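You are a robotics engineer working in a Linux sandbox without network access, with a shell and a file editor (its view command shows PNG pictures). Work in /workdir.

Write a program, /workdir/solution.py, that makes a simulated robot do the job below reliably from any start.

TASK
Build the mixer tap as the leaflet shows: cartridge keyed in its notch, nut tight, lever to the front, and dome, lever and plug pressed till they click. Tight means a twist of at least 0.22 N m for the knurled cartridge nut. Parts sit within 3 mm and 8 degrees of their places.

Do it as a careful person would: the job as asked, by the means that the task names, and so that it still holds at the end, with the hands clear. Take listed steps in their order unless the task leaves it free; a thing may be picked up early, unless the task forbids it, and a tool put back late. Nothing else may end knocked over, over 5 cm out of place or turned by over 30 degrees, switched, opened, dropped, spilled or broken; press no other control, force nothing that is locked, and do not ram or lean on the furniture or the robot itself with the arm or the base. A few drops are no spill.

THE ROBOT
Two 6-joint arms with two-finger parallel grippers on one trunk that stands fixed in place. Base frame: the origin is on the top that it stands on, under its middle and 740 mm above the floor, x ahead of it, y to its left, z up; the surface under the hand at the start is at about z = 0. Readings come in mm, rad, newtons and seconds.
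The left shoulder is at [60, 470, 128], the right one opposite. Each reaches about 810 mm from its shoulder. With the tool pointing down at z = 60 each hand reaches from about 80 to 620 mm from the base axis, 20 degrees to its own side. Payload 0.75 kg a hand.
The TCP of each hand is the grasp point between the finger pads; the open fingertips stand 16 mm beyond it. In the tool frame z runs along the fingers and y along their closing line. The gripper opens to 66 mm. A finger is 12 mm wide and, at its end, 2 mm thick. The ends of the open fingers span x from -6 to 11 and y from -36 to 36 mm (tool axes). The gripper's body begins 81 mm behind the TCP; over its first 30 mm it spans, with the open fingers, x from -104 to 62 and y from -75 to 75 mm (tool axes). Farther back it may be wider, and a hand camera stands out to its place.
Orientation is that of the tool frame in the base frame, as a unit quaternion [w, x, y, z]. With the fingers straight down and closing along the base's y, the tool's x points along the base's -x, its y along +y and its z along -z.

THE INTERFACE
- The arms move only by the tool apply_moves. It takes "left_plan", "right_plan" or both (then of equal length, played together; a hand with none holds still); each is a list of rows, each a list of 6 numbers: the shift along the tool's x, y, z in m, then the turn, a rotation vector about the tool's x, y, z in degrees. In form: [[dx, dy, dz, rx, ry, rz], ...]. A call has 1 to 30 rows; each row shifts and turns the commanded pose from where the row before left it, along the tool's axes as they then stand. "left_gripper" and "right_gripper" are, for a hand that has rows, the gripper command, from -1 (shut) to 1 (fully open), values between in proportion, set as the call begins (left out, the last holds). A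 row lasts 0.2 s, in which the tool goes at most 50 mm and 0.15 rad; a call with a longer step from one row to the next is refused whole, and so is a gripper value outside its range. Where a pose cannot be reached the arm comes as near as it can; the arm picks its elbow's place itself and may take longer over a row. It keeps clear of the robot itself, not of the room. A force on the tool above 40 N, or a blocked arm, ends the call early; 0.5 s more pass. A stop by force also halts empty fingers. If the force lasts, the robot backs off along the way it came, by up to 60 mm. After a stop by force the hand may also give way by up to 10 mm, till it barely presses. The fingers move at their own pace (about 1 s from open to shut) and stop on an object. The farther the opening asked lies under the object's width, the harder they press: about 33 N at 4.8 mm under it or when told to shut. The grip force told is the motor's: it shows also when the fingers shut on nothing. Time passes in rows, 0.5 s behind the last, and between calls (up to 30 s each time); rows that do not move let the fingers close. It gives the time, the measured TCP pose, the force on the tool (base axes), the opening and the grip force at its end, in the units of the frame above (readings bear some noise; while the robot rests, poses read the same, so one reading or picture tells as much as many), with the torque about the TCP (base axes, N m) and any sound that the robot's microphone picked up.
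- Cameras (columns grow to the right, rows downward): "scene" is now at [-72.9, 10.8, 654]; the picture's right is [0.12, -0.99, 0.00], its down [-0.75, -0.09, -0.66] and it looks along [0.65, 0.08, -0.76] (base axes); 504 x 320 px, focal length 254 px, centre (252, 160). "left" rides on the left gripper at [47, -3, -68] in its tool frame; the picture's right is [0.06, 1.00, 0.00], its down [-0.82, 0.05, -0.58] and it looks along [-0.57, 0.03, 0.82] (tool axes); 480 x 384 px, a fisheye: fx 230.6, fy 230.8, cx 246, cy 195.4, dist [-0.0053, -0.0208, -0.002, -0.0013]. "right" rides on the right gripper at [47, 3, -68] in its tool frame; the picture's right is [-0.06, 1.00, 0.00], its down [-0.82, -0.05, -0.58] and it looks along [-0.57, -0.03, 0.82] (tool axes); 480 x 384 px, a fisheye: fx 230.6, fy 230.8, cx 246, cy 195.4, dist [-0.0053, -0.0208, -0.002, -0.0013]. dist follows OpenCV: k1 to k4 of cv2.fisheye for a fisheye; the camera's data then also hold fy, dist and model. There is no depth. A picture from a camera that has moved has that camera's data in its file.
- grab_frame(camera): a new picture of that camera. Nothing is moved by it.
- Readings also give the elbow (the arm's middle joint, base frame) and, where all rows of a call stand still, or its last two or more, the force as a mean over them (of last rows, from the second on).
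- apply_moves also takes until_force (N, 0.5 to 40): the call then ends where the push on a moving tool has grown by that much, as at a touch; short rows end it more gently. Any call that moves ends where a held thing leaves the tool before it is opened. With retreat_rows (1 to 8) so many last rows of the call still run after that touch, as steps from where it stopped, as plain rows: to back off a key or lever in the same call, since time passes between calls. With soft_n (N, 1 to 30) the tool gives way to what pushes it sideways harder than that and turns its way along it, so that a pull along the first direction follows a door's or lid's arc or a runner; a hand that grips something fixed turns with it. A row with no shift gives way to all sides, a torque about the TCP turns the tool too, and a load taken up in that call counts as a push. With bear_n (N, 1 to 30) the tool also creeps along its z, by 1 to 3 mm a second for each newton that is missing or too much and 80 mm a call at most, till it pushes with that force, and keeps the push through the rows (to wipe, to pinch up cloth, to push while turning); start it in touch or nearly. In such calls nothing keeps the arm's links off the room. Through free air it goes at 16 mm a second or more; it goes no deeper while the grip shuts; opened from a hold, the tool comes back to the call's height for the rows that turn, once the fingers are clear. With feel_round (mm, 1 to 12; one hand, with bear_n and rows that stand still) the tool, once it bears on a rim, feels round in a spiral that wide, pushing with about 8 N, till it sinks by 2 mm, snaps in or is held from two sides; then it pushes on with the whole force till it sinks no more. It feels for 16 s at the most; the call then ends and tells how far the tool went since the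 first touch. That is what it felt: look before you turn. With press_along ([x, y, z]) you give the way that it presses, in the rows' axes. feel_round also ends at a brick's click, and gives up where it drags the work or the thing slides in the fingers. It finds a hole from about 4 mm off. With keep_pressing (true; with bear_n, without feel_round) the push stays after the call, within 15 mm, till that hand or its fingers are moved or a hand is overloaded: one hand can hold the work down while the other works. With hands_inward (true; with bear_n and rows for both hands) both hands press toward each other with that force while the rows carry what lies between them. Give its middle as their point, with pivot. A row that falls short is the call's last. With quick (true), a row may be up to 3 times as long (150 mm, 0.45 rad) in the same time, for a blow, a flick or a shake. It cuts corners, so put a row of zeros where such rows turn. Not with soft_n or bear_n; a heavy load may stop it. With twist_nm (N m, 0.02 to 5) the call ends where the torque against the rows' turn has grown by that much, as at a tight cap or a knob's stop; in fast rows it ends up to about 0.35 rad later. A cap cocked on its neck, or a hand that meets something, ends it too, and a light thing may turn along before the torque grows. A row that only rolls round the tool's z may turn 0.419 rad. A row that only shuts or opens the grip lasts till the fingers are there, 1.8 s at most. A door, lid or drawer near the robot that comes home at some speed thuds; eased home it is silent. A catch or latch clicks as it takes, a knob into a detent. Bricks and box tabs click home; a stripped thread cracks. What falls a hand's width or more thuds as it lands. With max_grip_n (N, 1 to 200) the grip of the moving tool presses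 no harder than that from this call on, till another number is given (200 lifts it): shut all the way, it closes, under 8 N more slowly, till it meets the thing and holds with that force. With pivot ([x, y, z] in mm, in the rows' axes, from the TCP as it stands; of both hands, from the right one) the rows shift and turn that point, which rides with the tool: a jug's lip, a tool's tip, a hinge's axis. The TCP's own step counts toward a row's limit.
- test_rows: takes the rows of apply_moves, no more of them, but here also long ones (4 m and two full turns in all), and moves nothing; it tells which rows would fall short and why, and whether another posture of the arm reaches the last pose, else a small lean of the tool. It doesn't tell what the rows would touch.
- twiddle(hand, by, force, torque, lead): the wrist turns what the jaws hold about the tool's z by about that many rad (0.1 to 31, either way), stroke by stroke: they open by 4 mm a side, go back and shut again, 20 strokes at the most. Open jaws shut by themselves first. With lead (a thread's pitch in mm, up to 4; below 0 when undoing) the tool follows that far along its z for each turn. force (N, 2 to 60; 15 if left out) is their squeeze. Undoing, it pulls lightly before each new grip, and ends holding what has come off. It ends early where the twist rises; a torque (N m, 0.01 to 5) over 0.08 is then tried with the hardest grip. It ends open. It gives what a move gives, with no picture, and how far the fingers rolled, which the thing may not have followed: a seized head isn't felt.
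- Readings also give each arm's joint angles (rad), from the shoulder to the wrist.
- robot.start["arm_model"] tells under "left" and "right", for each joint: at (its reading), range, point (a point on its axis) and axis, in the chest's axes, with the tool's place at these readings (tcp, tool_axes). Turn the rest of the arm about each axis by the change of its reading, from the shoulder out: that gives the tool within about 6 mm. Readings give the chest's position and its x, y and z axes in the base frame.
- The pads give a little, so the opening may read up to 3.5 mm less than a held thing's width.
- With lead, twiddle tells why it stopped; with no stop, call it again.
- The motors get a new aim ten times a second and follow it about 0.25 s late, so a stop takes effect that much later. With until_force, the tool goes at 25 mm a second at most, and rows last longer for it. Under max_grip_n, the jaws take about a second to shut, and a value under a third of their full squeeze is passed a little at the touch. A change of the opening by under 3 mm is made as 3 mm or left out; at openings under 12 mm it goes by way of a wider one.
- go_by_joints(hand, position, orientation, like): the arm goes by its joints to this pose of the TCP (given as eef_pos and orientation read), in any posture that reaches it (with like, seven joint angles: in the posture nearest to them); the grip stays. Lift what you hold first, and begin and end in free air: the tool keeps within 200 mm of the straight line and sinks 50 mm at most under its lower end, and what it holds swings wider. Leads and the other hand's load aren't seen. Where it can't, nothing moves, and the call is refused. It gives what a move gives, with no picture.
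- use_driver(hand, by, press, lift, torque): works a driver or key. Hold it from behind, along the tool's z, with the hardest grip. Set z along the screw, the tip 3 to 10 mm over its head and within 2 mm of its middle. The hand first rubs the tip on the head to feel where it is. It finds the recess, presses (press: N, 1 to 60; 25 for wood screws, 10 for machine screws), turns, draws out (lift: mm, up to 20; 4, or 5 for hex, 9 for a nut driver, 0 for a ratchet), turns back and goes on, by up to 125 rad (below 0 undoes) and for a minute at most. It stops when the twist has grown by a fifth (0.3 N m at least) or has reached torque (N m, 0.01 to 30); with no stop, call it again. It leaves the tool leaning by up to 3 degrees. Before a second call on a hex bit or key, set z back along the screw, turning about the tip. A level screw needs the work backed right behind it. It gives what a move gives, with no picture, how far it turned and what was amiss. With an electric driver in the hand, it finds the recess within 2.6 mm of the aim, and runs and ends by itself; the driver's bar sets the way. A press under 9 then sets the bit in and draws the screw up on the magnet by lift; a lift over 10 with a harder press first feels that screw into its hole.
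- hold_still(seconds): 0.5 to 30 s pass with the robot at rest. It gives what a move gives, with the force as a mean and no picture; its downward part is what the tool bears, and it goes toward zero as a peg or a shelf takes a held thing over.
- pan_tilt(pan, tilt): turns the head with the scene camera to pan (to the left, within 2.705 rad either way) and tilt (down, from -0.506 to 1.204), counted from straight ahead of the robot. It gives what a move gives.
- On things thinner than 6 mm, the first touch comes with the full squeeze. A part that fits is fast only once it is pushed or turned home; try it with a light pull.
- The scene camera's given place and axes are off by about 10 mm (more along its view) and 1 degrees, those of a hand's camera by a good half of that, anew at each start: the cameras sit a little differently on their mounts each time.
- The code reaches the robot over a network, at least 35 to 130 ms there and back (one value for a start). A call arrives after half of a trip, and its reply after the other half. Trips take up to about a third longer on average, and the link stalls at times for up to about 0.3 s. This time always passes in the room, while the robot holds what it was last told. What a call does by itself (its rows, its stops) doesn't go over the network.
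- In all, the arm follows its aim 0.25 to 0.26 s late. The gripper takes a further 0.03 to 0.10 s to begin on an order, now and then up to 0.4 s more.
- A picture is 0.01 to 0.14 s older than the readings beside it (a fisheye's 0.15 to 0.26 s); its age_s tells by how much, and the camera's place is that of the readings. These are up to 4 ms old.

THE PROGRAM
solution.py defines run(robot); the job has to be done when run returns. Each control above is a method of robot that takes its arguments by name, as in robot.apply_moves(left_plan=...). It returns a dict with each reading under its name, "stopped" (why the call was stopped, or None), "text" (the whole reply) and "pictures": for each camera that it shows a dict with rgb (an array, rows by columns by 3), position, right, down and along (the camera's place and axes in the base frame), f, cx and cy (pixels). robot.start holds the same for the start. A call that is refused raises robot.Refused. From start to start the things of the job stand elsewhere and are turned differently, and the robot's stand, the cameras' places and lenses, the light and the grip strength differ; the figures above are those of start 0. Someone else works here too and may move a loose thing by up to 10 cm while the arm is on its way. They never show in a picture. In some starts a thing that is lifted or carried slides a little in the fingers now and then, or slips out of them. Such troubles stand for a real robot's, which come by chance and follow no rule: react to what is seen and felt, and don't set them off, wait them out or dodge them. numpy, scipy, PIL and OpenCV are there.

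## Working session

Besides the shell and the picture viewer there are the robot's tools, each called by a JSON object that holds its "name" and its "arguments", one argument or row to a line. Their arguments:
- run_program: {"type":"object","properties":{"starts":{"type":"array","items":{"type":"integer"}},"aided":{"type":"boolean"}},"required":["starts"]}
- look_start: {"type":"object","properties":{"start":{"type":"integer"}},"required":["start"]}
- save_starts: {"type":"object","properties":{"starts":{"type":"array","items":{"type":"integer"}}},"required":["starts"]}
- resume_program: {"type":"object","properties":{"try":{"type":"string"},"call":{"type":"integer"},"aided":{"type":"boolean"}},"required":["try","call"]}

Start 0 reads:
time_s: 0.0
left_eef_pos: [336.2, 113.7, 240.0]
left_orientation: [-0.004, 0.001, 1.0, 0.005]
left_ft_force: [0.2, 0.8, 0.8]
left_torque: [-0.01, -0.03, 0.01]
left_width: 66.0
left_grip_force: 0.1
left_joint angles: [0.911, 0.342, 0.0, 1.063, 0.0, 1.749, 0.909]
left_elbow: [156.0, 345.9, 390.9]
right_eef_pos: [320.5, -151.0, 289.5]
right_orientation: [-0.003, 0.0, 1.0, -0.004]
right_ft_force: [-0.2, 0.1, -0.2]
right_torque: [0.01, 0.03, -0.01]
right_width: 66.0
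right_grip_force: 0.1
right_joint angles: [0.887, 0.227, 0.0, 1.066, -0.002, 1.859, 0.885]
right_elbow: [139.2, -372.9, 407.0]
chest position: [0.1, 0.1, 128.0]
chest axes: [[1.0, -0.0004, 0.0], [0.0004, 1.0, 0.0], [0.0, 0.0, 1.0]]
head pan, tilt: [0.122, 0.857]
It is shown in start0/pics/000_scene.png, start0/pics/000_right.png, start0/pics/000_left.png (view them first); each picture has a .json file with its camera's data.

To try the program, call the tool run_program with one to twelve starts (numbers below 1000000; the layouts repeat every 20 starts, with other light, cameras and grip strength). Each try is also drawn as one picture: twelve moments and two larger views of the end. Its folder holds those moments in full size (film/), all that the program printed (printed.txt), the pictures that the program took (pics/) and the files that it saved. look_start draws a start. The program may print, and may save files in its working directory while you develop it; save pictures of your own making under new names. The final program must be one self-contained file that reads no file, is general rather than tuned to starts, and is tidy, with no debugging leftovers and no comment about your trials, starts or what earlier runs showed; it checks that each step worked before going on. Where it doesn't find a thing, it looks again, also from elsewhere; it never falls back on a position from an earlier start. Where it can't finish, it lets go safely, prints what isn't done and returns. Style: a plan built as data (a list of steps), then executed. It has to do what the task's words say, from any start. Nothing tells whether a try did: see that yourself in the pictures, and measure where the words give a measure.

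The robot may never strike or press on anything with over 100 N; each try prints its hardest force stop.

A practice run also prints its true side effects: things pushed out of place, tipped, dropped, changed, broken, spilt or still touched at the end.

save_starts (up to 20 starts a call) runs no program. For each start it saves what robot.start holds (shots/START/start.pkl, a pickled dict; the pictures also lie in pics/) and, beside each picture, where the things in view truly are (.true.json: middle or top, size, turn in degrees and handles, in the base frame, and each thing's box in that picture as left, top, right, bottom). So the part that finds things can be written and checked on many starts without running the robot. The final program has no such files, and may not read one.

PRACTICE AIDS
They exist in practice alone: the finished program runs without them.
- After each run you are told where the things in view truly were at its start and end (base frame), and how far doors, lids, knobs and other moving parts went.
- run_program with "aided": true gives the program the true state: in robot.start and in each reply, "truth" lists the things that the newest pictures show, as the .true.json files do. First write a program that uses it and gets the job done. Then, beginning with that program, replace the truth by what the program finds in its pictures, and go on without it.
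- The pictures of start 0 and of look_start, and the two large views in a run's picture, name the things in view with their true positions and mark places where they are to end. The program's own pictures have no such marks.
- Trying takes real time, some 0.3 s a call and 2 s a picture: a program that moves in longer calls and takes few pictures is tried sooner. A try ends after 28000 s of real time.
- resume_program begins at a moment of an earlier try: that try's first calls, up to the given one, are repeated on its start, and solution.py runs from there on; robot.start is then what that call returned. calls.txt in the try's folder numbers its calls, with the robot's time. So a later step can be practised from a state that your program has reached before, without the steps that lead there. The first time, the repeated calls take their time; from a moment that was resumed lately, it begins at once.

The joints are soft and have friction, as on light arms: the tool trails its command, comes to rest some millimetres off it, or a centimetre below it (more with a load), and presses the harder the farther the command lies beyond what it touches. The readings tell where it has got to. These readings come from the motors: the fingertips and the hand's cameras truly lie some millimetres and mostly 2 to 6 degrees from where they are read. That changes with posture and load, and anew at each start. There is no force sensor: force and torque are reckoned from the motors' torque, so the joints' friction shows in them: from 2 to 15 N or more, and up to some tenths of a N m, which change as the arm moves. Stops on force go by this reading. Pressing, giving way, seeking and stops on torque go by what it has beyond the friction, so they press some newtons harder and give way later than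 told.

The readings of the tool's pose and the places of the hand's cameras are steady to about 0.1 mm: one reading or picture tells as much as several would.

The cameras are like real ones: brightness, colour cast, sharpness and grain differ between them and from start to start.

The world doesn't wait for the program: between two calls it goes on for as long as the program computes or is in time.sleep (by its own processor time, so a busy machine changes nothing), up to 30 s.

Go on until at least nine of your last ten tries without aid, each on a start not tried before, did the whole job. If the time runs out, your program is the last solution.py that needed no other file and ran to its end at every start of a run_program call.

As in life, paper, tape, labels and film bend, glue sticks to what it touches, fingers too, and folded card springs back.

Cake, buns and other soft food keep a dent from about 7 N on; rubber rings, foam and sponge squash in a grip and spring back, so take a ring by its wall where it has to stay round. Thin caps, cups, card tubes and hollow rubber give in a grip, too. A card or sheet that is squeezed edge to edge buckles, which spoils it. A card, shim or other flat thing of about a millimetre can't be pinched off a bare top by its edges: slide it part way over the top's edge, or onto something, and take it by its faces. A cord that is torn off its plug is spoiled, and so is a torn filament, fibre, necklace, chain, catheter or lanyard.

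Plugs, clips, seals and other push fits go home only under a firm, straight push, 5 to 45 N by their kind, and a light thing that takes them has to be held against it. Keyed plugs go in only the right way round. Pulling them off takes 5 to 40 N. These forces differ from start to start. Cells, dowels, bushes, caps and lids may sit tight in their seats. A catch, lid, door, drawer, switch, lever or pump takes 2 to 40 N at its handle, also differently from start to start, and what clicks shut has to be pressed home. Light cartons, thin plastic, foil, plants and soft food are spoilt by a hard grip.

```bash
cd /workdir; ls -laR . | head -50; cat start0/pics/*.json; nproc; free -g; python3 -c "import cv2, scipy, numpy; print(cv2.__version__, scipy.__version__, numpy.__version__)"
```

```text
.:
total 16
drwxr-xr-x  4 agent agent 4096 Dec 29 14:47 .
drwxr-xr-x 22 root  root  4096 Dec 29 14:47 ..
drwxr-xr-x  2 agent agent 4096 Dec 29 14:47 pics
drwxr-xr-x  3 agent agent 4096 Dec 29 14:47 start0

./pics:
total 8
drwxr-xr-x 2 agent agent 4096 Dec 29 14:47 .
drwxr-xr-x 4 agent agent 4096 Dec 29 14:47 ..

./start0:
total 12
drwxr-xr-x 3 agent agent 4096 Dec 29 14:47 .
drwxr-xr-x 4 agent agent 4096 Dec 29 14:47 ..
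drwxr-xr-x 2 agent agent 4096 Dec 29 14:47 pics

./start0/pics:
total 880
drwxr-xr-x 2 agent agent   4096 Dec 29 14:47 .
drwxr-xr-x 3 agent agent   4096 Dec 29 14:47 ..
-rw-r--r-- 1 agent agent    273 Jan  1  1970 000_left.json
-rw-r--r-- 1 agent agent 289476 Jan  1  1970 000_left.png
-rw-r--r-- 1 agent agent    275 Jan  1  1970 000_right.json
-rw-r--r-- 1 agent agent 299090 Jan  1  1970 000_right.png
-rw-r--r-- 1 agent agent    192 Jan  1  1970 000_scene.json
-rw-r--r-- 1 agent agent 284535 Jan  1  1970 000_scene.png
{"position": [288.8, 111.1, 307.9], "right": [-0.0594, 0.9981, 0.0098], "down": [0.8208, 0.0432, 0.5696], "along": [0.5681, 0.0418, -0.8219], "f": 230.6, "cx": 246.0, "cy": 195.4, "fy": 230.8, "dist": [-0.0053, -0.0208, -0.002, -0.0013], "model": "fisheye", "age_s": 0.202}{"position": [272.7, -147.8, 358.6], "right": [0.059, 0.9983, -0.0093], "down": [0.8198, -0.0431, 0.5711], "along": [0.5697, -0.0412, -0.8209], "f": 230.6, "cx": 246.0, "cy": 195.4, "fy": 230.8, "dist": [-0.0053, -0.0208, -0.002, -0.0013], "model": "fisheye", "age_s": 0.191}{"position": [-72.9, 10.8, 654.0], "right": [0.1221, -0.9925, 0.0], "down": [-0.7498, -0.0922, -0.6552], "along": [0.6503, 0.08, -0.7554], "f": 253.9, "cx": 252.0, "cy": 160.0, "age_s": 0.033}2
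               total        used        free      shared  buff/cache   available
Mem:               3           0           3           0           0           3
Swap:              0           0           0
4.12.0 1.16.1 2.3.5
```

View /workdir/start0/pics/000_scene.png

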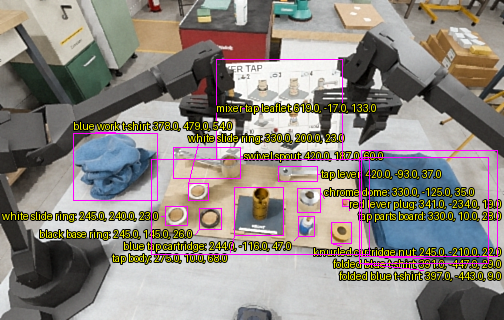

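View /workdir/start0/pics/000_right.png

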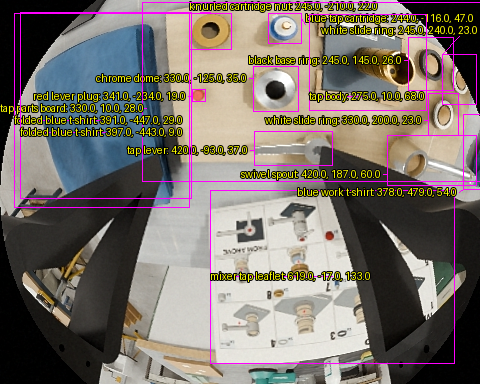

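View /workdir/start0/pics/000_left.png

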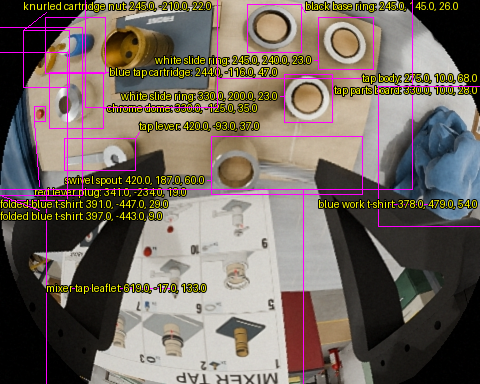

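{"name": "save_starts", "arguments": {
  "starts": [0,1,2,3,4,5,6,7,8,9,10,11,12,13,14,15,16,17,18,19]
}}

```text
shots/0: start.pkl, pics/000_scene.true.json, pics/000_right.true.json, pics/000_left.true.json
shots/1: start.pkl, pics/000_scene.true.json, pics/000_right.true.json, pics/000_left.true.json
shots/2: start.pkl, pics/000_scene.true.json, pics/000_right.true.json, pics/000_left.true.json
shots/3: start.pkl, pics/000_scene.true.json, pics/000_right.true.json, pics/000_left.true.json
shots/4: start.pkl, pics/000_scene.true.json, pics/000_right.true.json, pics/000_left.true.json
shots/5: start.pkl, pics/000_scene.true.json, pics/000_right.true.json, pics/000_left.true.json
shots/6: start.pkl, pics/000_scene.true.json, pics/000_right.true.json, pics/000_left.true.json
shots/7: start.pkl, pics/000_scene.true.json, pics/000_right.true.json, pics/000_left.true.json
shots/8: start.pkl, pics/000_scene.true.json, pics/000_right.true.json, pics/000_left.true.json
shots/9: start.pkl, pics/000_scene.true.json, pics/000_right.true.json, pics/000_left.true.json
shots/10: start.pkl, pics/000_scene.true.json, pics/000_right.true.json, pics/000_left.true.json
shots/11: start.pkl, pics/000_scene.true.json, pics/000_right.true.json, pics/000_left.true.json
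shots/12: start.pkl, pics/000_scene.true.json, pics/000_right.true.json, pics/000_left.true.json
shots/13: start.pkl, pics/000_scene.true.json, pics/000_right.true.json, pics/000_left.true.json
shots/14: start.pkl, pics/000_scene.true.json, pics/000_right.true.json, pics/000_left.true.json
shots/15: start.pkl, pics/000_scene.true.json, pics/000_right.true.json, pics/000_left.true.json
shots/16: start.pkl, pics/000_scene.true.json, pics/000_right.true.json, pics/000_left.true.json
shots/17: start.pkl, pics/000_scene.true.json, pics/000_right.true.json, pics/000_left.true.json
shots/18: start.pkl, pics/000_scene.true.json, pics/000_right.true.json, pics/000_left.true.json
shots/19: start.pkl, pics/000_scene.true.json, pics/000_right.true.json, pics/000_left.true.json
```

```bash
cd /workdir; ls shots/0/pics; cat shots/0/pics/000_scene.true.json; echo; python3 -c "
import pickle
s=pickle.load(open('shots/0/start.pkl','rb'))
for k,v in s.items():
    if k=='pictures':
        for c,p in v.items(): print(c,{a:(b if a!='rgb' else b.shape) for a,b in p.items()})
    else: print(k,':',v)
"; pip list 2>/dev/null
```

```text
000_left.json
000_left.png
000_left.true.json
000_right.json
000_right.png
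000_right.true.json
000_scene.json
000_scene.png
000_scene.true.json
{"time_s": 0.0, "things": [{"name": "black base ring", "centre": [245.0, 145.0, 26.0], "size": [55.0, 55.0, 12.0], "yaw": -90.0, "tilt": 0, "foot_top_z": [20.0, 32.0], "box": [199, 208, 221, 229]}, {"name": "white slide ring", "centre": [245.0, 240.0, 23.0], "size": [55.0, 55.0, 6.0], "yaw": -90.0, "tilt": 0, "foot_top_z": [20.0, 26.0], "box": [165, 206, 187, 225]}, {"name": "white slide ring", "centre": [330.0, 200.0, 23.0], "size": [55.0, 55.0, 6.0], "yaw": -90.0, "tilt": 0, "foot_top_z": [20.0, 26.0], "box": [188, 183, 208, 200]}, {"name": "swivel spout", "centre": [420.0, 187.0, 60.0], "size": [198.0, 56.0, 85.0], "yaw": 90.0, "tilt": 3, "foot_top_z": [14.0, 107.0], "box": [173, 147, 240, 178]}, {"name": "blue tap cartridge", "centre": [244.0, -116.0, 47.0], "size": [34.0, 38.0, 69.0], "yaw": -55.0, "tilt": 0, "foot_top_z": [12.0, 81.0], "box": [298, 216, 314, 236]}, {"name": "knurled cartridge nut", "centre": [245.0, -210.0, 22.0], "size": [48.0, 48.0, 19.0], "yaw": -90.0, "tilt": 0, "foot_top_z": [12.0, 31.0], "box": [331, 222, 351, 243]}, {"name": "chrome dome", "centre": [330.0, -125.0, 35.0], "size": [56.0, 56.0, 46.0], "yaw": -90.0, "tilt": 0, "foot_top_z": [12.0, 58.0], "box": [297, 188, 320, 212]}, {"name": "tap lever", "centre": [420.0, -93.0, 37.0], "size": [42.0, 116.0, 38.0], "yaw": 0.0, "tilt": 4, "foot_top_z": [14.0, 60.0], "box": [278, 166, 317, 181]}, {"name": "red lever plug", "centre": [341.0, -234.0, 19.0], "size": [18.0, 18.0, 14.0], "yaw": -95.0, "tilt": 0, "foot_top_z": [12.0, 26.0], "box": [342, 199, 349, 206]}, {"name": "tap body", "centre": [275.0, 10.0, 68.0], "size": [130.0, 110.0, 112.0], "yaw": -90.0, "tilt": 0, "foot_top_z": [12.0, 124.0], "box": [234, 187, 283, 235]},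 {"name": "tap parts board", "centre": [330.0, 10.0, 28.0], "size": [580.0, 260.0, 56.0], "yaw": -90.0, "tilt": 0, "foot_top_z": [0.0, 56.0], "box": [151, 159, 369, 254]}, {"name": "mixer tap leaflet", "centre": [619.0, -17.0, 133.0], "size": [420.0, 193.0, 265.0], "yaw": -78.0, "tilt": 0, "foot_top_z": [0.0, 265.0], "box": [216, 59, 342, 159]}, {"name": "folded blue t-shirt", "centre": [391.0, -447.0, 29.0], "size": [286.0, 372.0, 20.0], "yaw": -89.0, "tilt": 0, "foot_top_z": [20.0, 39.0], "box": [361, 150, 497, 256]}, {"name": "blue work t-shirt", "centre": [378.0, 479.0, 54.0], "corners": [[313.0, 400.0, 59.0], [469.0, 376.0, 26.0], [476.0, 570.0, 3.0], [335.0, 575.0, 16.0]], "top_z": 155.0, "own_corners": [[467.0, 449.0, 2.0], [418.0, 468.0, 1.0], [481.0, 540.0, 16.0], [451.0, 522.0, 5.0]], "lies_open": 0.1, "neck": [349.0, 484.0, 98.0], "box": [73, 133, 157, 200]}, {"name": "folded blue t-shirt", "centre": [397.0, -443.0, 9.0], "size": [286.0, 372.0, 20.0], "yaw": -91.0, "tilt": 0, "foot_top_z": [-4.0, 22.0], "box": [359, 157, 488, 263]}]}
stopped : None
text : time_s: 0.0
left_eef_pos: [336.2, 113.7, 240.0]
left_orientation: [-0.004, 0.001, 1.0, 0.005]
left_ft_force: [0.2, 0.8, 0.8]
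left_torque: [-0.01, -0.03, 0.01]
left_width: 66.0
left_grip_force: 0.1
left_joint angles: [0.911, 0.342, 0.0, 1.063, 0.0, 1.749, 0.909]
left_elbow: [156.0, 345.9, 390.9]
right_eef_pos: [320.5, -151.0, 289.5]
right_orientation: [-0.003, 0.0, 1.0, -0.004]
right_ft_force: [-0.2, 0.1, -0.2]
right_torque: [0.01, 0.03, -0.01]
right_width: 66.0
right_grip_force: 0.1
right_joint angles: [0.887, 0.227, 0.0, 1.066, -0.002, 1.859, 0.885]
right_elbow: [139.2, -372.9, 407.0]
chest position: [0.1, 0.1, 128.0]
chest axes: [[1.0, -0.0004, 0.0], [0.0004, 1.0, 0.0], [0.0, 0.0, 1.0]]
head pan, tilt: [0.122, 0.857]
time_s : 0.0
left_eef_pos : [336.2, 113.7, 240.0]
left_orientation : [-0.004, 0.001, 1.0, 0.005]
left_ft_force : [0.2, 0.8, 0.8]
left_torque : [-0.01, -0.03, 0.01]
left_width : 66.0
left_grip_force : 0.1
left_joint angles : [0.911, 0.342, 0.0, 1.063, 0.0, 1.749, 0.909]
left_elbow : [156.0, 345.9, 390.9]
right_eef_pos : [320.5, -151.0, 289.5]
right_orientation : [-0.003, 0.0, 1.0, -0.004]
right_ft_force : [-0.2, 0.1, -0.2]
right_torque : [0.01, 0.03, -0.01]
right_width : 66.0
right_grip_force : 0.1
right_joint angles : [0.887, 0.227, 0.0, 1.066, -0.002, 1.859, 0.885]
right_elbow : [139.2, -372.9, 407.0]
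chest position : [0.1, 0.1, 128.0]
chest axes : [[1.0, -0.0004, 0.0], [0.0004, 1.0, 0.0], [0.0, 0.0, 1.0]]
head pan, tilt : [0.122, 0.857]
scene {'position': array([-72.9,  10.8, 654. ]), 'right': array([ 0.1221, -0.9925,  0.    ]), 'down': array([-0.7498, -0.0922, -0.6552]), 'along': array([ 0.6503,  0.08  , -0.7554]), 'f': 253.9, 'cx': 252.0, 'cy': 160.0, 'age_s': 0.033, 'rgb': (320, 504, 3)}
right {'position': array([ 272.7, -147.8,  358.6]), 'right': array([ 0.059 ,  0.9983, -0.0093]), 'down': array([ 0.8198, -0.0431,  0.5711]), 'along': array([ 0.5697, -0.0412, -0.8209]), 'f': 230.6, 'cx': 246.0, 'cy': 195.4, 'fy': 230.8, 'dist': array([-0.0053, -0.0208, -0.002 , -0.0013]), 'model': 'fisheye', 'age_s': 0.191, 'rgb': (384, 480, 3)}
left {'position': array([288.8, 111.1, 307.9]), 'right': array([-0.0594,  0.9981,  0.0098]), 'down': array([0.8208, 0.0432, 0.5696]), 'along': array([ 0.5681,  0.0418, -0.8219]), 'f': 230.6, 'cx': 246.0, 'cy': 195.4, 'fy': 230.8, 'dist': array([-0.0053, -0.0208, -0.002 , -0.0013]), 'model': 'fisheye', 'age_s': 0.202, 'rgb': (384, 480, 3)}
arm_model : {'left': {'at': [0.91124, 0.34278, 0.0, 1.06308, 0.0, 1.74812, 0.90949], 'range': [[-3.05433, 3.05433], [-1.81514, 1.22173], [0.0, 0.0], [0.03491, 3.10669], [-3.05433, 3.05433], [-1.8326, 2.19911], [-3.05433, 3.05433]], 'point': [[60.0, 470.0, -48.0], [60.0, 470.0, 0.0], [60.0, 470.0, 0.0], [156.2, 346.0, 262.6], [277.0, 190.1, 295.4], [337.5, 112.1, 311.8], [336.7, 113.1, 207.1]], 'axis': [[0.0, 0.0, -1.0], [0.7903, 0.6127, 0.0], [0.0, 0.0, 0.0], [0.7903, 0.6127, 0.0], [-0.6044, 0.7796, -0.1642], [0.7903, 0.6127, 0.0], [0.0076, -0.0098, 0.9999]], 'slides': [False, False, False, False, False, False, False], 'tcp': [336.0, 114.1, 112.1], 'tool_axes': [[-1.0, 0.001, 0.0068], [0.0011, 1.0, 0.0098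], [-0.0068, 0.0098, -0.9999]]}, 'right': {'at': [0.8868, 0.22707, 0.0, 1.0657, -0.00105, 1.85947, 0.88558], 'range': [[-3.05433, 3.05433], [-1.81514, 1.22173], [0.0, 0.0], [0.03491, 3.10669], [-3.05433, 3.05433], [-1.8326, 2.19911], [-3.05433, 3.05433]], 'point': [[60.0, -470.0, -48.0], [60.0, -470.0, 0.0], [60.0, -470.0, 0.0], [139.4, -372.7, 278.9], [260.9, -223.6, 333.8], [321.7, -149.1, 361.3], [321.0, -150.0, 256.5]], 'axis': [[0.0, 0.0, 1.0], [-0.775, 0.6319, 0.0], [0.0, 0.0, 0.0], [-0.775, 0.6319, 0.0], [0.6077, 0.7453, 0.2745], [-0.7749, 0.6321, -0.001], [-0.0059, -0.0088, -0.9999]], 'slides': [False, False, False, False, False, False, False], 'tcp': [320.5, -150.8, 161.5], 'tool_axes': [[-1.0, -0.0001, 0.0051], [-0.0001, 1.0, -0.0088], [-0.0051, -0.0088, -0.9999]]}}
```

```bash
cd /workdir; python3 -c "
import cv2,numpy as np
ims=[cv2.imread(f'shots/{i}/pics/000_scene.png') for i in range(20)]
for k in range(0,20,10):
    sub=ims[k:k+10]+[np.zeros_like(ims[0])]*2
    cv2.imwrite(f'/tmp/m{k}.png',np.vstack([np.hstack(sub[r*3:r*3+3]) for r in range(4)]))
im=cv2.imread('shots/0/pics/000_scene.png')
cv2.imwrite('/tmp/s0.png',cv2.resize(im[40:280,140:380],None,fx=5,fy=5,interpolation=cv2.INTER_CUBIC))
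"
```

```text
(no output)
```

View /tmp/m0.png

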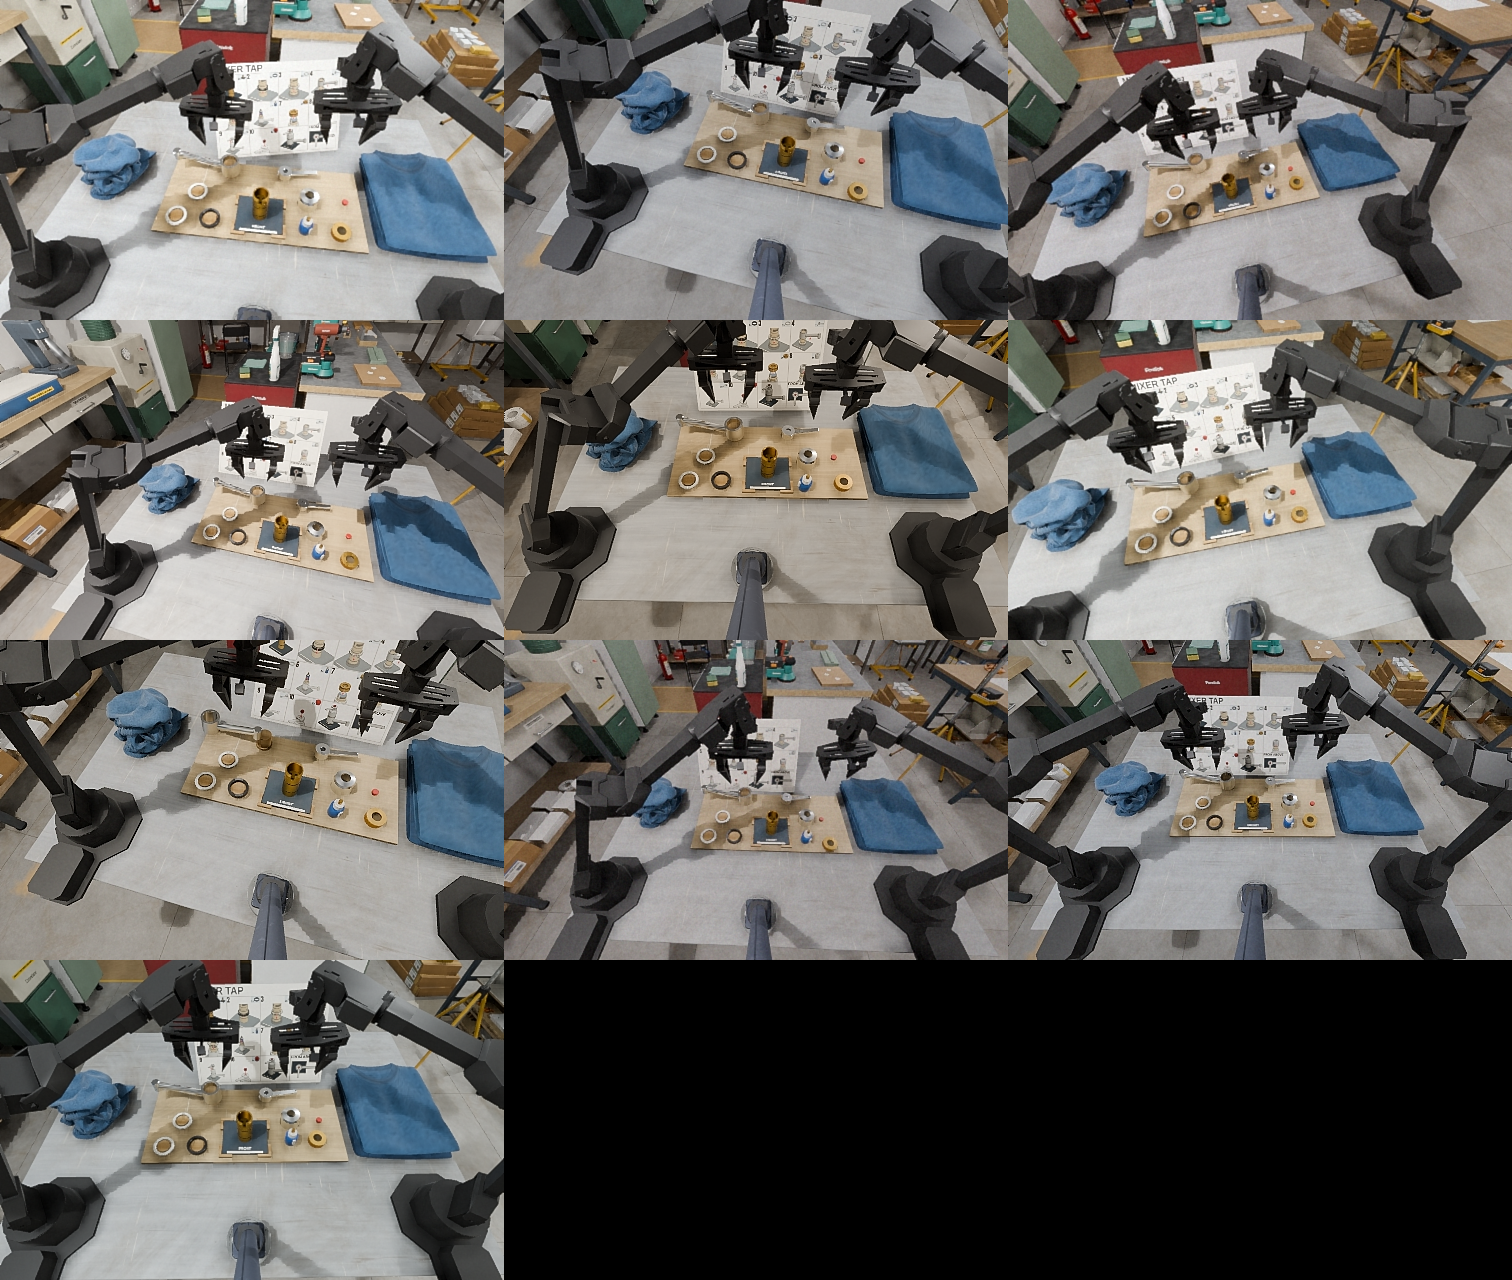

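View /tmp/s0.png

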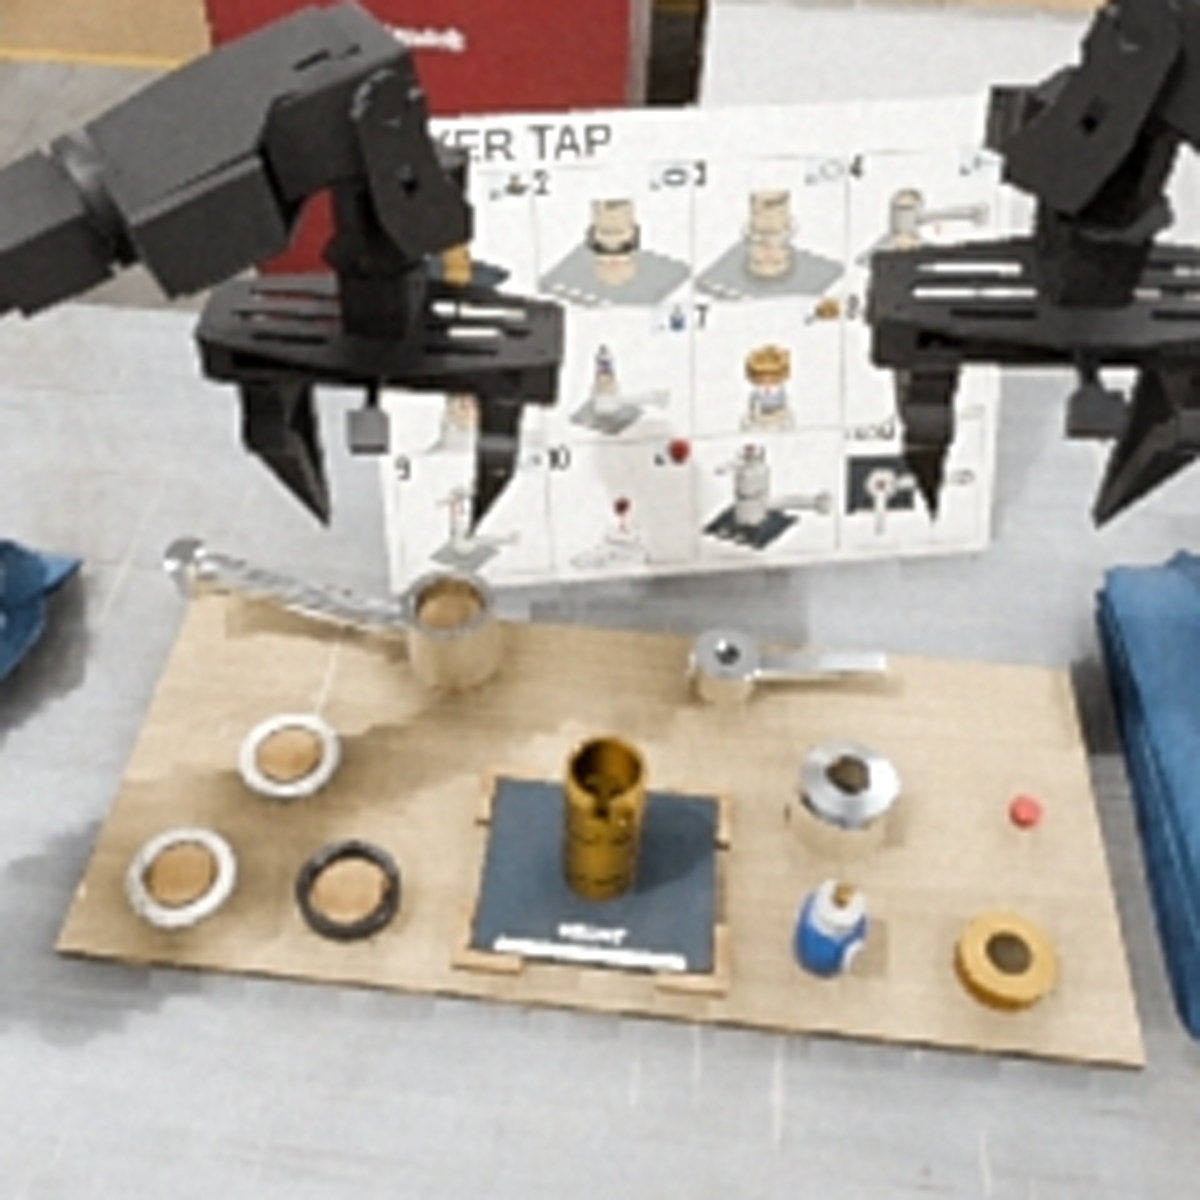

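```bash
cd /workdir; python3 -c "
import json,pickle
for i in range(20):
    t=json.load(open(f'shots/{i}/pics/000_scene.true.json'))['things']
    s=pickle.load(open(f'shots/{i}/start.pkl','rb'))
    print(i,s['left_eef_pos'],s['right_eef_pos'],s['head pan, tilt'],s['pictures']['scene']['f'],s['pictures']['scene']['position'], s['chest position'], s['pictures']['left']['f'],s['pictures']['right']['f'])
    print('   ',' | '.join(f\"{x['name'].split()[-1][:5]} {x['centre'][0]:.0f},{x['centre'][1]:.0f},{x['centre'][2]:.0f} y{x.get('yaw',0):.0f}\" for x in t if 'shirt' not in x['name']))
"
```

```text
0 [336.2, 113.7, 240.0] [320.5, -151.0, 289.5] [0.122, 0.857] 253.9 [-72.9  10.8 654. ] [0.1, 0.1, 128.0] 230.6 230.6
    ring 245,145,26 y-90 | ring 245,240,23 y-90 | ring 330,200,23 y-90 | spout 420,187,60 y90 | cartr 244,-116,47 y-55 | nut 245,-210,22 y-90 | dome 330,-125,35 y-90 | lever 420,-93,37 y0 | plug 341,-234,19 y-95 | body 275,10,68 y-90 | board 330,10,28 y-90 | leafl 619,-17,133 y-78
1 [341.5, 96.2, 240.1] [328.3, -132.9, 240.5] [0.213, 1.059] 240.3 [-88.4  15.5 637.6] [-0.0, 0.1, 127.9] 230.6 230.6
    ring 245,145,26 y-90 | ring 245,240,23 y-90 | ring 330,200,23 y-90 | spout 420,187,60 y90 | cartr 244,-116,47 y-55 | nut 227,-204,22 y39 | dome 330,-125,35 y-90 | lever 420,-93,37 y0 | plug 330,-215,19 y-90 | body 275,10,68 y-90 | board 330,10,28 y-90 | leafl 602,69,133 y-94
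2 [280.3, 74.7, 270.9] [329.8, -128.9, 240.1] [-0.216, 0.922] 213.1 [-78.5 -18.  648.4] [-0.0, -0.0, 128.0] 230.6 230.6
    ring 245,145,26 y-90 | ring 245,240,23 y-90 | ring 330,200,23 y-90 | spout 420,187,60 y90 | cartr 244,-116,47 y-55 | nut 266,-216,22 y103 | dome 330,-125,35 y-90 | lever 420,-93,37 y0 | plug 330,-215,19 y-90 | body 275,10,68 y-90 | board 330,10,28 y-90 | leafl 638,112,133 y-89
3 [338.1, 105.7, 239.8] [323.2, -145.4, 277.0] [0.244, 0.813] 208.3 [-72.3  21.8 657.9] [0.0, 0.1, 128.0] 230.6 230.6
    ring 245,145,26 y-90 | ring 245,240,23 y-90 | ring 330,200,23 y-90 | spout 420,187,60 y90 | cartr 244,-116,47 y-55 | nut 245,-210,22 y-90 | dome 318,-103,35 y-108 | lever 420,-93,37 y0 | plug 330,-215,19 y-90 | body 275,10,68 y-90 | board 330,10,28 y-90 | leafl 642,113,133 y-90
4 [350.9, 52.2, 239.6] [308.0, -175.0, 240.4] [0.009, 1.063] 241.4 [-87.    0.7 637.3] [0.1, -0.1, 128.0] 230.6 230.6
    ring 245,95,26 y-90 | ring 245,190,23 y-90 | ring 330,150,23 y-90 | spout 420,137,60 y90 | cartr 233,-144,47 y-167 | nut 245,-260,22 y-90 | dome 320,-158,35 y-52 | lever 420,-143,37 y0 | plug 335,-246,19 y59 | body 275,-40,68 y-90 | board 330,-40,28 y-90 | leafl 640,-6,133 y-88
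5 [329.5, 130.8, 240.7] [321.8, -148.6, 263.6] [-0.215, 0.923] 233.0 [-78.5 -17.6 648.3] [-0.0, 0.1, 128.1] 230.6 230.6
    ring 245,145,26 y-90 | ring 245,240,23 y-90 | ring 330,200,23 y-90 | spout 420,187,60 y90 | cartr 244,-116,47 y-55 | nut 245,-210,22 y-90 | dome 324,-143,35 y-7 | lever 420,-93,37 y0 | plug 330,-215,19 y-90 | body 275,10,68 y-90 | board 330,10,28 y-90 | leafl 641,40,133 y-84
6 [325.8, 140.0, 240.2] [326.1, -138.7, 240.1] [0.265, 1.084] 255.4 [-91.1  18.8 635.9] [-0.2, 0.0, 128.0] 230.6 230.6
    ring 245,145,26 y-90 | ring 245,240,23 y-90 | ring 330,200,23 y-90 | spout 425,219,52 y-103 | cartr 244,-116,47 y-55 | nut 252,-218,22 y-166 | dome 330,-125,35 y-90 | lever 420,-93,38 y0 | plug 330,-215,19 y-90 | body 275,10,68 y-90 | board 330,10,28 y-90 | leafl 615,-27,133 y-92
7 [286.5, 49.2, 284.9] [348.5, -230.1, 241.4] [0.021, 0.915] 188.3 [-76.1   1.8 648.9] [0.2, 0.1, 127.9] 230.6 230.6
    ring 245,95,26 y-90 | ring 245,190,23 y-90 | ring 330,150,23 y-90 | spout 420,137,60 y90 | cartr 244,-166,47 y-55 | nut 228,-249,22 y44 | dome 330,-175,35 y-90 | lever 420,-143,37 y0 | plug 332,-238,19 y-143 | body 275,-40,68 y-90 | board 330,-40,28 y-90 | leafl 578,61,133 y-90
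8 [320.2, 152.6, 240.4] [324.0, -143.2, 279.9] [0.003, 0.972] 194.7 [-8.020e+01  3.000e-01  6.443e+02] [-0.2, 0.0, 128.1] 230.6 230.6
    ring 245,145,26 y-90 | ring 245,240,23 y-90 | ring 330,200,23 y-90 | spout 420,187,60 y90 | cartr 244,-116,47 y-55 | nut 256,-194,22 y-73 | dome 330,-125,35 y-90 | lever 420,-93,37 y0 | plug 330,-215,19 y-90 | body 275,10,68 y-90 | board 330,10,28 y-90 | leafl 582,72,133 y-90
9 [342.6, 90.1, 239.2] [330.1, -128.3, 240.6] [-0.009, 0.976] 238.1 [-80.4  -0.7 643.9] [0.0, -0.2, 127.9] 230.6 230.6
    ring 245,145,26 y-90 | ring 245,240,23 y-90 | ring 330,200,23 y-90 | spout 420,187,60 y90 | cartr 261,-122,47 y-77 | nut 264,-198,22 y163 | dome 330,-125,35 y-90 | lever 420,-93,37 y0 | plug 330,-215,19 y-90 | body 275,10,68 y-90 | board 330,10,28 y-90 | leafl 590,-39,133 y-89
10 [345.6, 79.0, 239.9] [295.3, -195.7, 300.8] [-0.099, 0.99] 253.4 [-81.7  -7.7 642.9] [-0.1, 0.1, 127.8] 230.6 230.6
    ring 245,95,26 y-90 | ring 245,190,23 y-90 | ring 330,150,23 y-90 | spout 420,137,60 y90 | cartr 226,-174,47 y144 | nut 245,-260,22 y-90 | dome 330,-175,35 y-90 | lever 420,-143,37 y0 | plug 330,-265,19 y-90 | body 275,-40,68 y-90 | board 330,-40,28 y-90 | leafl 650,31,133 y-89
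11 [327.7, 134.4, 240.0] [329.1, -130.3, 267.1] [-0.047, 0.995] 206.3 [-81.9  -3.7 642.4] [0.1, 0.2, 128.0] 230.6 230.6
    ring 245,145,26 y-90 | ring 245,240,23 y-90 | ring 330,200,23 y-90 | spout 420,187,60 y90 | cartr 244,-116,47 y-55 | nut 245,-210,22 y-90 | dome 330,-125,35 y-90 | lever 440,-57,31 y157 | plug 330,-215,19 y-90 | body 275,10,68 y-90 | board 330,10,28 y-90 | leafl 653,28,133 y-94
12 [316.4, 160.4, 276.2] [330.3, -128.7, 276.1] [0.108, 0.845] 241.2 [-72.    9.5 654.9] [-0.1, 0.2, 127.9] 230.6 230.6
    ring 245,195,26 y-90 | ring 245,290,23 y-90 | ring 330,250,23 y-90 | spout 420,237,60 y90 | cartr 244,-66,47 y-55 | nut 245,-160,22 y-90 | dome 330,-75,35 y-90 | lever 420,-43,37 y0 | plug 336,-159,19 y77 | body 275,60,68 y-90 | board 330,60,28 y-90 | leafl 591,21,133 y-95
13 [305.1, 180.8, 285.0] [337.7, -107.2, 240.1] [0.36, 0.983] 250.9 [-85.9  27.9 643.5] [0.1, 0.0, 128.1] 230.6 230.6
    ring 245,195,26 y-90 | ring 245,290,23 y-90 | ring 330,250,23 y-90 | spout 420,237,60 y90 | cartr 244,-66,47 y-55 | nut 245,-160,22 y-90 | dome 330,-75,35 y-90 | lever 420,-43,37 y0 | plug 330,-165,19 y-90 | body 275,60,68 y-90 | board 330,60,28 y-90 | leafl 622,80,133 y-89
14 [351.8, 45.0, 238.2] [331.3, -254.7, 262.6] [-0.089, 1.051] 207.0 [-86.3  -6.5 638.2] [-0.1, 0.1, 128.0] 230.6 230.6
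    ring 245,95,26 y-90 | ring 245,190,23 y-90 | ring 330,150,23 y-90 | spout 420,137,60 y90 | cartr 244,-166,47 y-55 | nut 245,-260,22 y-90 | dome 330,-175,35 y-90 | lever 420,-143,37 y0 | plug 315,-236,19 y64 | body 275,-40,68 y-90 | board 330,-40,28 y-90 | leafl 646,58,133 y-93
15 [283.9, 61.4, 283.6] [341.6, -305.6, 290.1] [-0.171, 1.033] 201.8 [-84.9 -13.  638.1] [0.1, -0.0, 128.0] 230.6 230.6
    ring 245,95,26 y-90 | ring 245,190,23 y-90 | ring 330,150,23 y-90 | spout 420,137,60 y90 | cartr 231,-171,47 y-19 | nut 245,-260,22 y-90 | dome 330,-175,35 y-90 | lever 420,-143,37 y0 | plug 330,-265,19 y-90 | body 275,-40,68 y-90 | board 330,-40,28 y-90 | leafl 652,20,133 y-91
16 [344.6, 82.4, 239.8] [287.9, -206.6, 282.7] [-0.115, 0.801] 195.8 [-69.5 -10.5 658.9] [0.2, -0.1, 128.0] 230.6 230.6
    ring 245,95,26 y-90 | ring 245,190,23 y-90 | ring 330,150,23 y-90 | spout 420,137,60 y90 | cartr 244,-166,47 y-55 | nut 245,-260,22 y-90 | dome 330,-175,35 y-90 | lever 420,-125,31 y-159 | plug 324,-280,19 y50 | body 275,-40,68 y-90 | board 330,-40,28 y-90 | leafl 636,37,133 y-82
17 [328.9, 132.4, 240.5] [316.2, -159.3, 240.6] [-0.038, 0.944] 237.2 [-78.2  -3.1 646.5] [0.0, 0.2, 128.0] 230.6 230.6
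    ring 245,145,26 y-90 | ring 245,240,23 y-90 | ring 330,200,23 y-90 | spout 434,164,57 y-103 | cartr 244,-116,47 y-55 | nut 245,-210,22 y-90 | dome 348,-133,35 y-180 | lever 420,-93,37 y0 | plug 330,-215,19 y-90 | body 275,10,68 y-90 | board 330,10,28 y-90 | leafl 613,-8,133 y-90
18 [330.3, 127.5, 240.9] [309.4, -172.4, 241.1] [-0.178, 0.888] 259.1 [-70.3 -16.2 644.5] [0.0, 0.1, 128.0] 230.6 230.6
    ring 245,145,26 y-90 | ring 245,240,23 y-90 | ring 330,200,23 y-90 | spout 420,187,60 y90 | cartr 241,-89,47 y-174 | nut 245,-210,22 y-90 | dome 339,-111,35 y8 | lever 420,-93,37 y0 | plug 343,-210,19 y-146 | body 275,10,68 y-90 | board 330,10,28 y-90 | leafl 580,30,133 y-89
19 [326.0, 139.3, 240.7] [306.2, -178.2, 288.0] [0.037, 0.812] 211.4 [-69.5   3.3 658. ] [0.0, -0.0, 127.9] 230.6 230.6
    ring 245,145,26 y-90 | ring 245,240,23 y-90 | ring 330,200,23 y-90 | spout 420,187,60 y90 | cartr 259,-135,47 y-89 | nut 245,-210,22 y-90 | dome 330,-125,35 y-90 | lever 420,-93,37 y0 | plug 317,-218,19 y37 | body 275,10,68 y-90 | board 330,10,28 y-90 | leafl 636,42,133 y-94
```

{"name": "look_start", "arguments": {
  "start": 4
}}

```text
time_s: 0.0
left_eef_pos: [350.9, 52.2, 239.6]
left_orientation: [-0.003, 0.001, 1.0, 0.005]
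left_ft_force: [0.1, -0.5, -0.2]
left_torque: [-0.01, 0.02, 0.0]
left_width: 65.9
left_grip_force: 0.0
left_joint angles: [0.963, 0.677, 0.0, 0.503, 0.0, 1.976, 0.96]
left_elbow: [194.0, 278.0, 325.0]
right_eef_pos: [308.0, -175.0, 240.4]
right_orientation: [-0.004, -0.001, 1.0, -0.005]
right_ft_force: [-0.4, 1.0, -0.5]
right_torque: [0.06, -0.02, -0.01]
right_width: 65.9
right_grip_force: 0.0
right_joint angles: [0.873, 0.098, 0.0, 1.407, 0.0, 1.649, 0.869]
right_elbow: [116.9, -402.1, 421.1]
chest position: [0.1, -0.1, 128.0]
chest axes: [[1.0, -0.0004, 0.0], [0.0004, 1.0, 0.0], [0.0, 0.0, 1.0]]
head pan, tilt: [0.009, 1.063]
pictures: runs/002_start4/pics/000_scene.png, runs/002_start4/pics/000_right.png, runs/002_start4/pics/000_left.png
```

View /workdir/runs/002_start4/pics/000_scene.png

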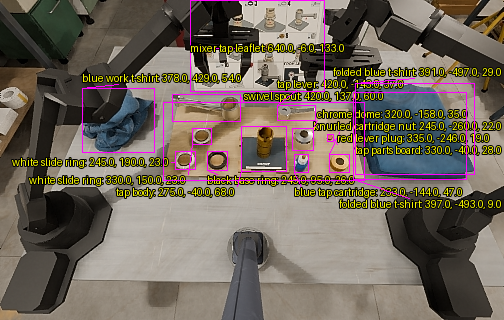

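```bash
cd /workdir; python3 -c "
import cv2,numpy as np
def crop(i):
    import json
    t=json.load(open(f'shots/{i}/pics/000_scene.true.json'))['things']
    b=[x for x in t if 'board' in x['name']][0]['box']
    im=cv2.imread(f'shots/{i}/pics/000_scene.png')
    cx=(b[0]+b[2])//2; cy=(b[1]+b[3])//2
    im=cv2.copyMakeBorder(im,100,100,100,100,0)
    return cv2.resize(im[cy+100-70:cy+100+60,cx+100-125:cx+100+125],None,fx=3,fy=3,interpolation=cv2.INTER_CUBIC)
ims=[crop(i) for i in (6,17,11,16,10,18)]
cv2.imwrite('/tmp/a.png',np.vstack([np.hstack(ims[r*2:r*2+2]) for r in range(3)]))
"; for i in 6 17 11 16; do python3 -c "
import json
for x in json.load(open('shots/$i/pics/000_scene.true.json'))['things']:
    if 'spout' in x['name'] or 'tap lever' in x['name']: print($i,x)
"; done
```

```text
6 {'name': 'swivel spout', 'centre': [425.0, 219.0, 52.0], 'size': [198.0, 56.0, 85.0], 'yaw': -103.0, 'tilt': 3, 'foot_top_z': [4.0, 100.0], 'box': [200, 69, 262, 100]}
6 {'name': 'tap lever', 'centre': [420.0, -93.0, 38.0], 'size': [42.0, 116.0, 38.0], 'yaw': 0.0, 'tilt': 3, 'foot_top_z': [15.0, 60.0], 'box': [314, 103, 358, 120]}
17 {'name': 'swivel spout', 'centre': [434.0, 164.0, 57.0], 'size': [198.0, 56.0, 85.0], 'yaw': -103.0, 'tilt': 1, 'foot_top_z': [12.0, 102.0], 'box': [168, 135, 225, 157]}
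17 {'name': 'tap lever', 'centre': [420.0, -93.0, 37.0], 'size': [42.0, 116.0, 38.0], 'yaw': 0.0, 'tilt': 4, 'foot_top_z': [14.0, 60.0], 'box': [257, 143, 292, 157]}
11 {'name': 'swivel spout', 'centre': [420.0, 187.0, 60.0], 'size': [198.0, 56.0, 85.0], 'yaw': 90.0, 'tilt': 3, 'foot_top_z': [14.0, 107.0], 'box': [162, 126, 223, 147]}
11 {'name': 'tap lever', 'centre': [440.0, -57.0, 31.0], 'size': [42.0, 116.0, 38.0], 'yaw': 157.0, 'tilt': 0, 'foot_top_z': [12.0, 50.0], 'box': [246, 126, 276, 145]}
16 {'name': 'swivel spout', 'centre': [420.0, 137.0, 60.0], 'size': [198.0, 56.0, 85.0], 'yaw': 90.0, 'tilt': 3, 'foot_top_z': [14.0, 107.0], 'box': [170, 172, 227, 192]}
16 {'name': 'tap lever', 'centre': [420.0, -125.0, 31.0], 'size': [42.0, 116.0, 38.0], 'yaw': -159.0, 'tilt': 0, 'foot_top_z': [12.0, 50.0], 'box': [253, 173, 279, 185]}
```

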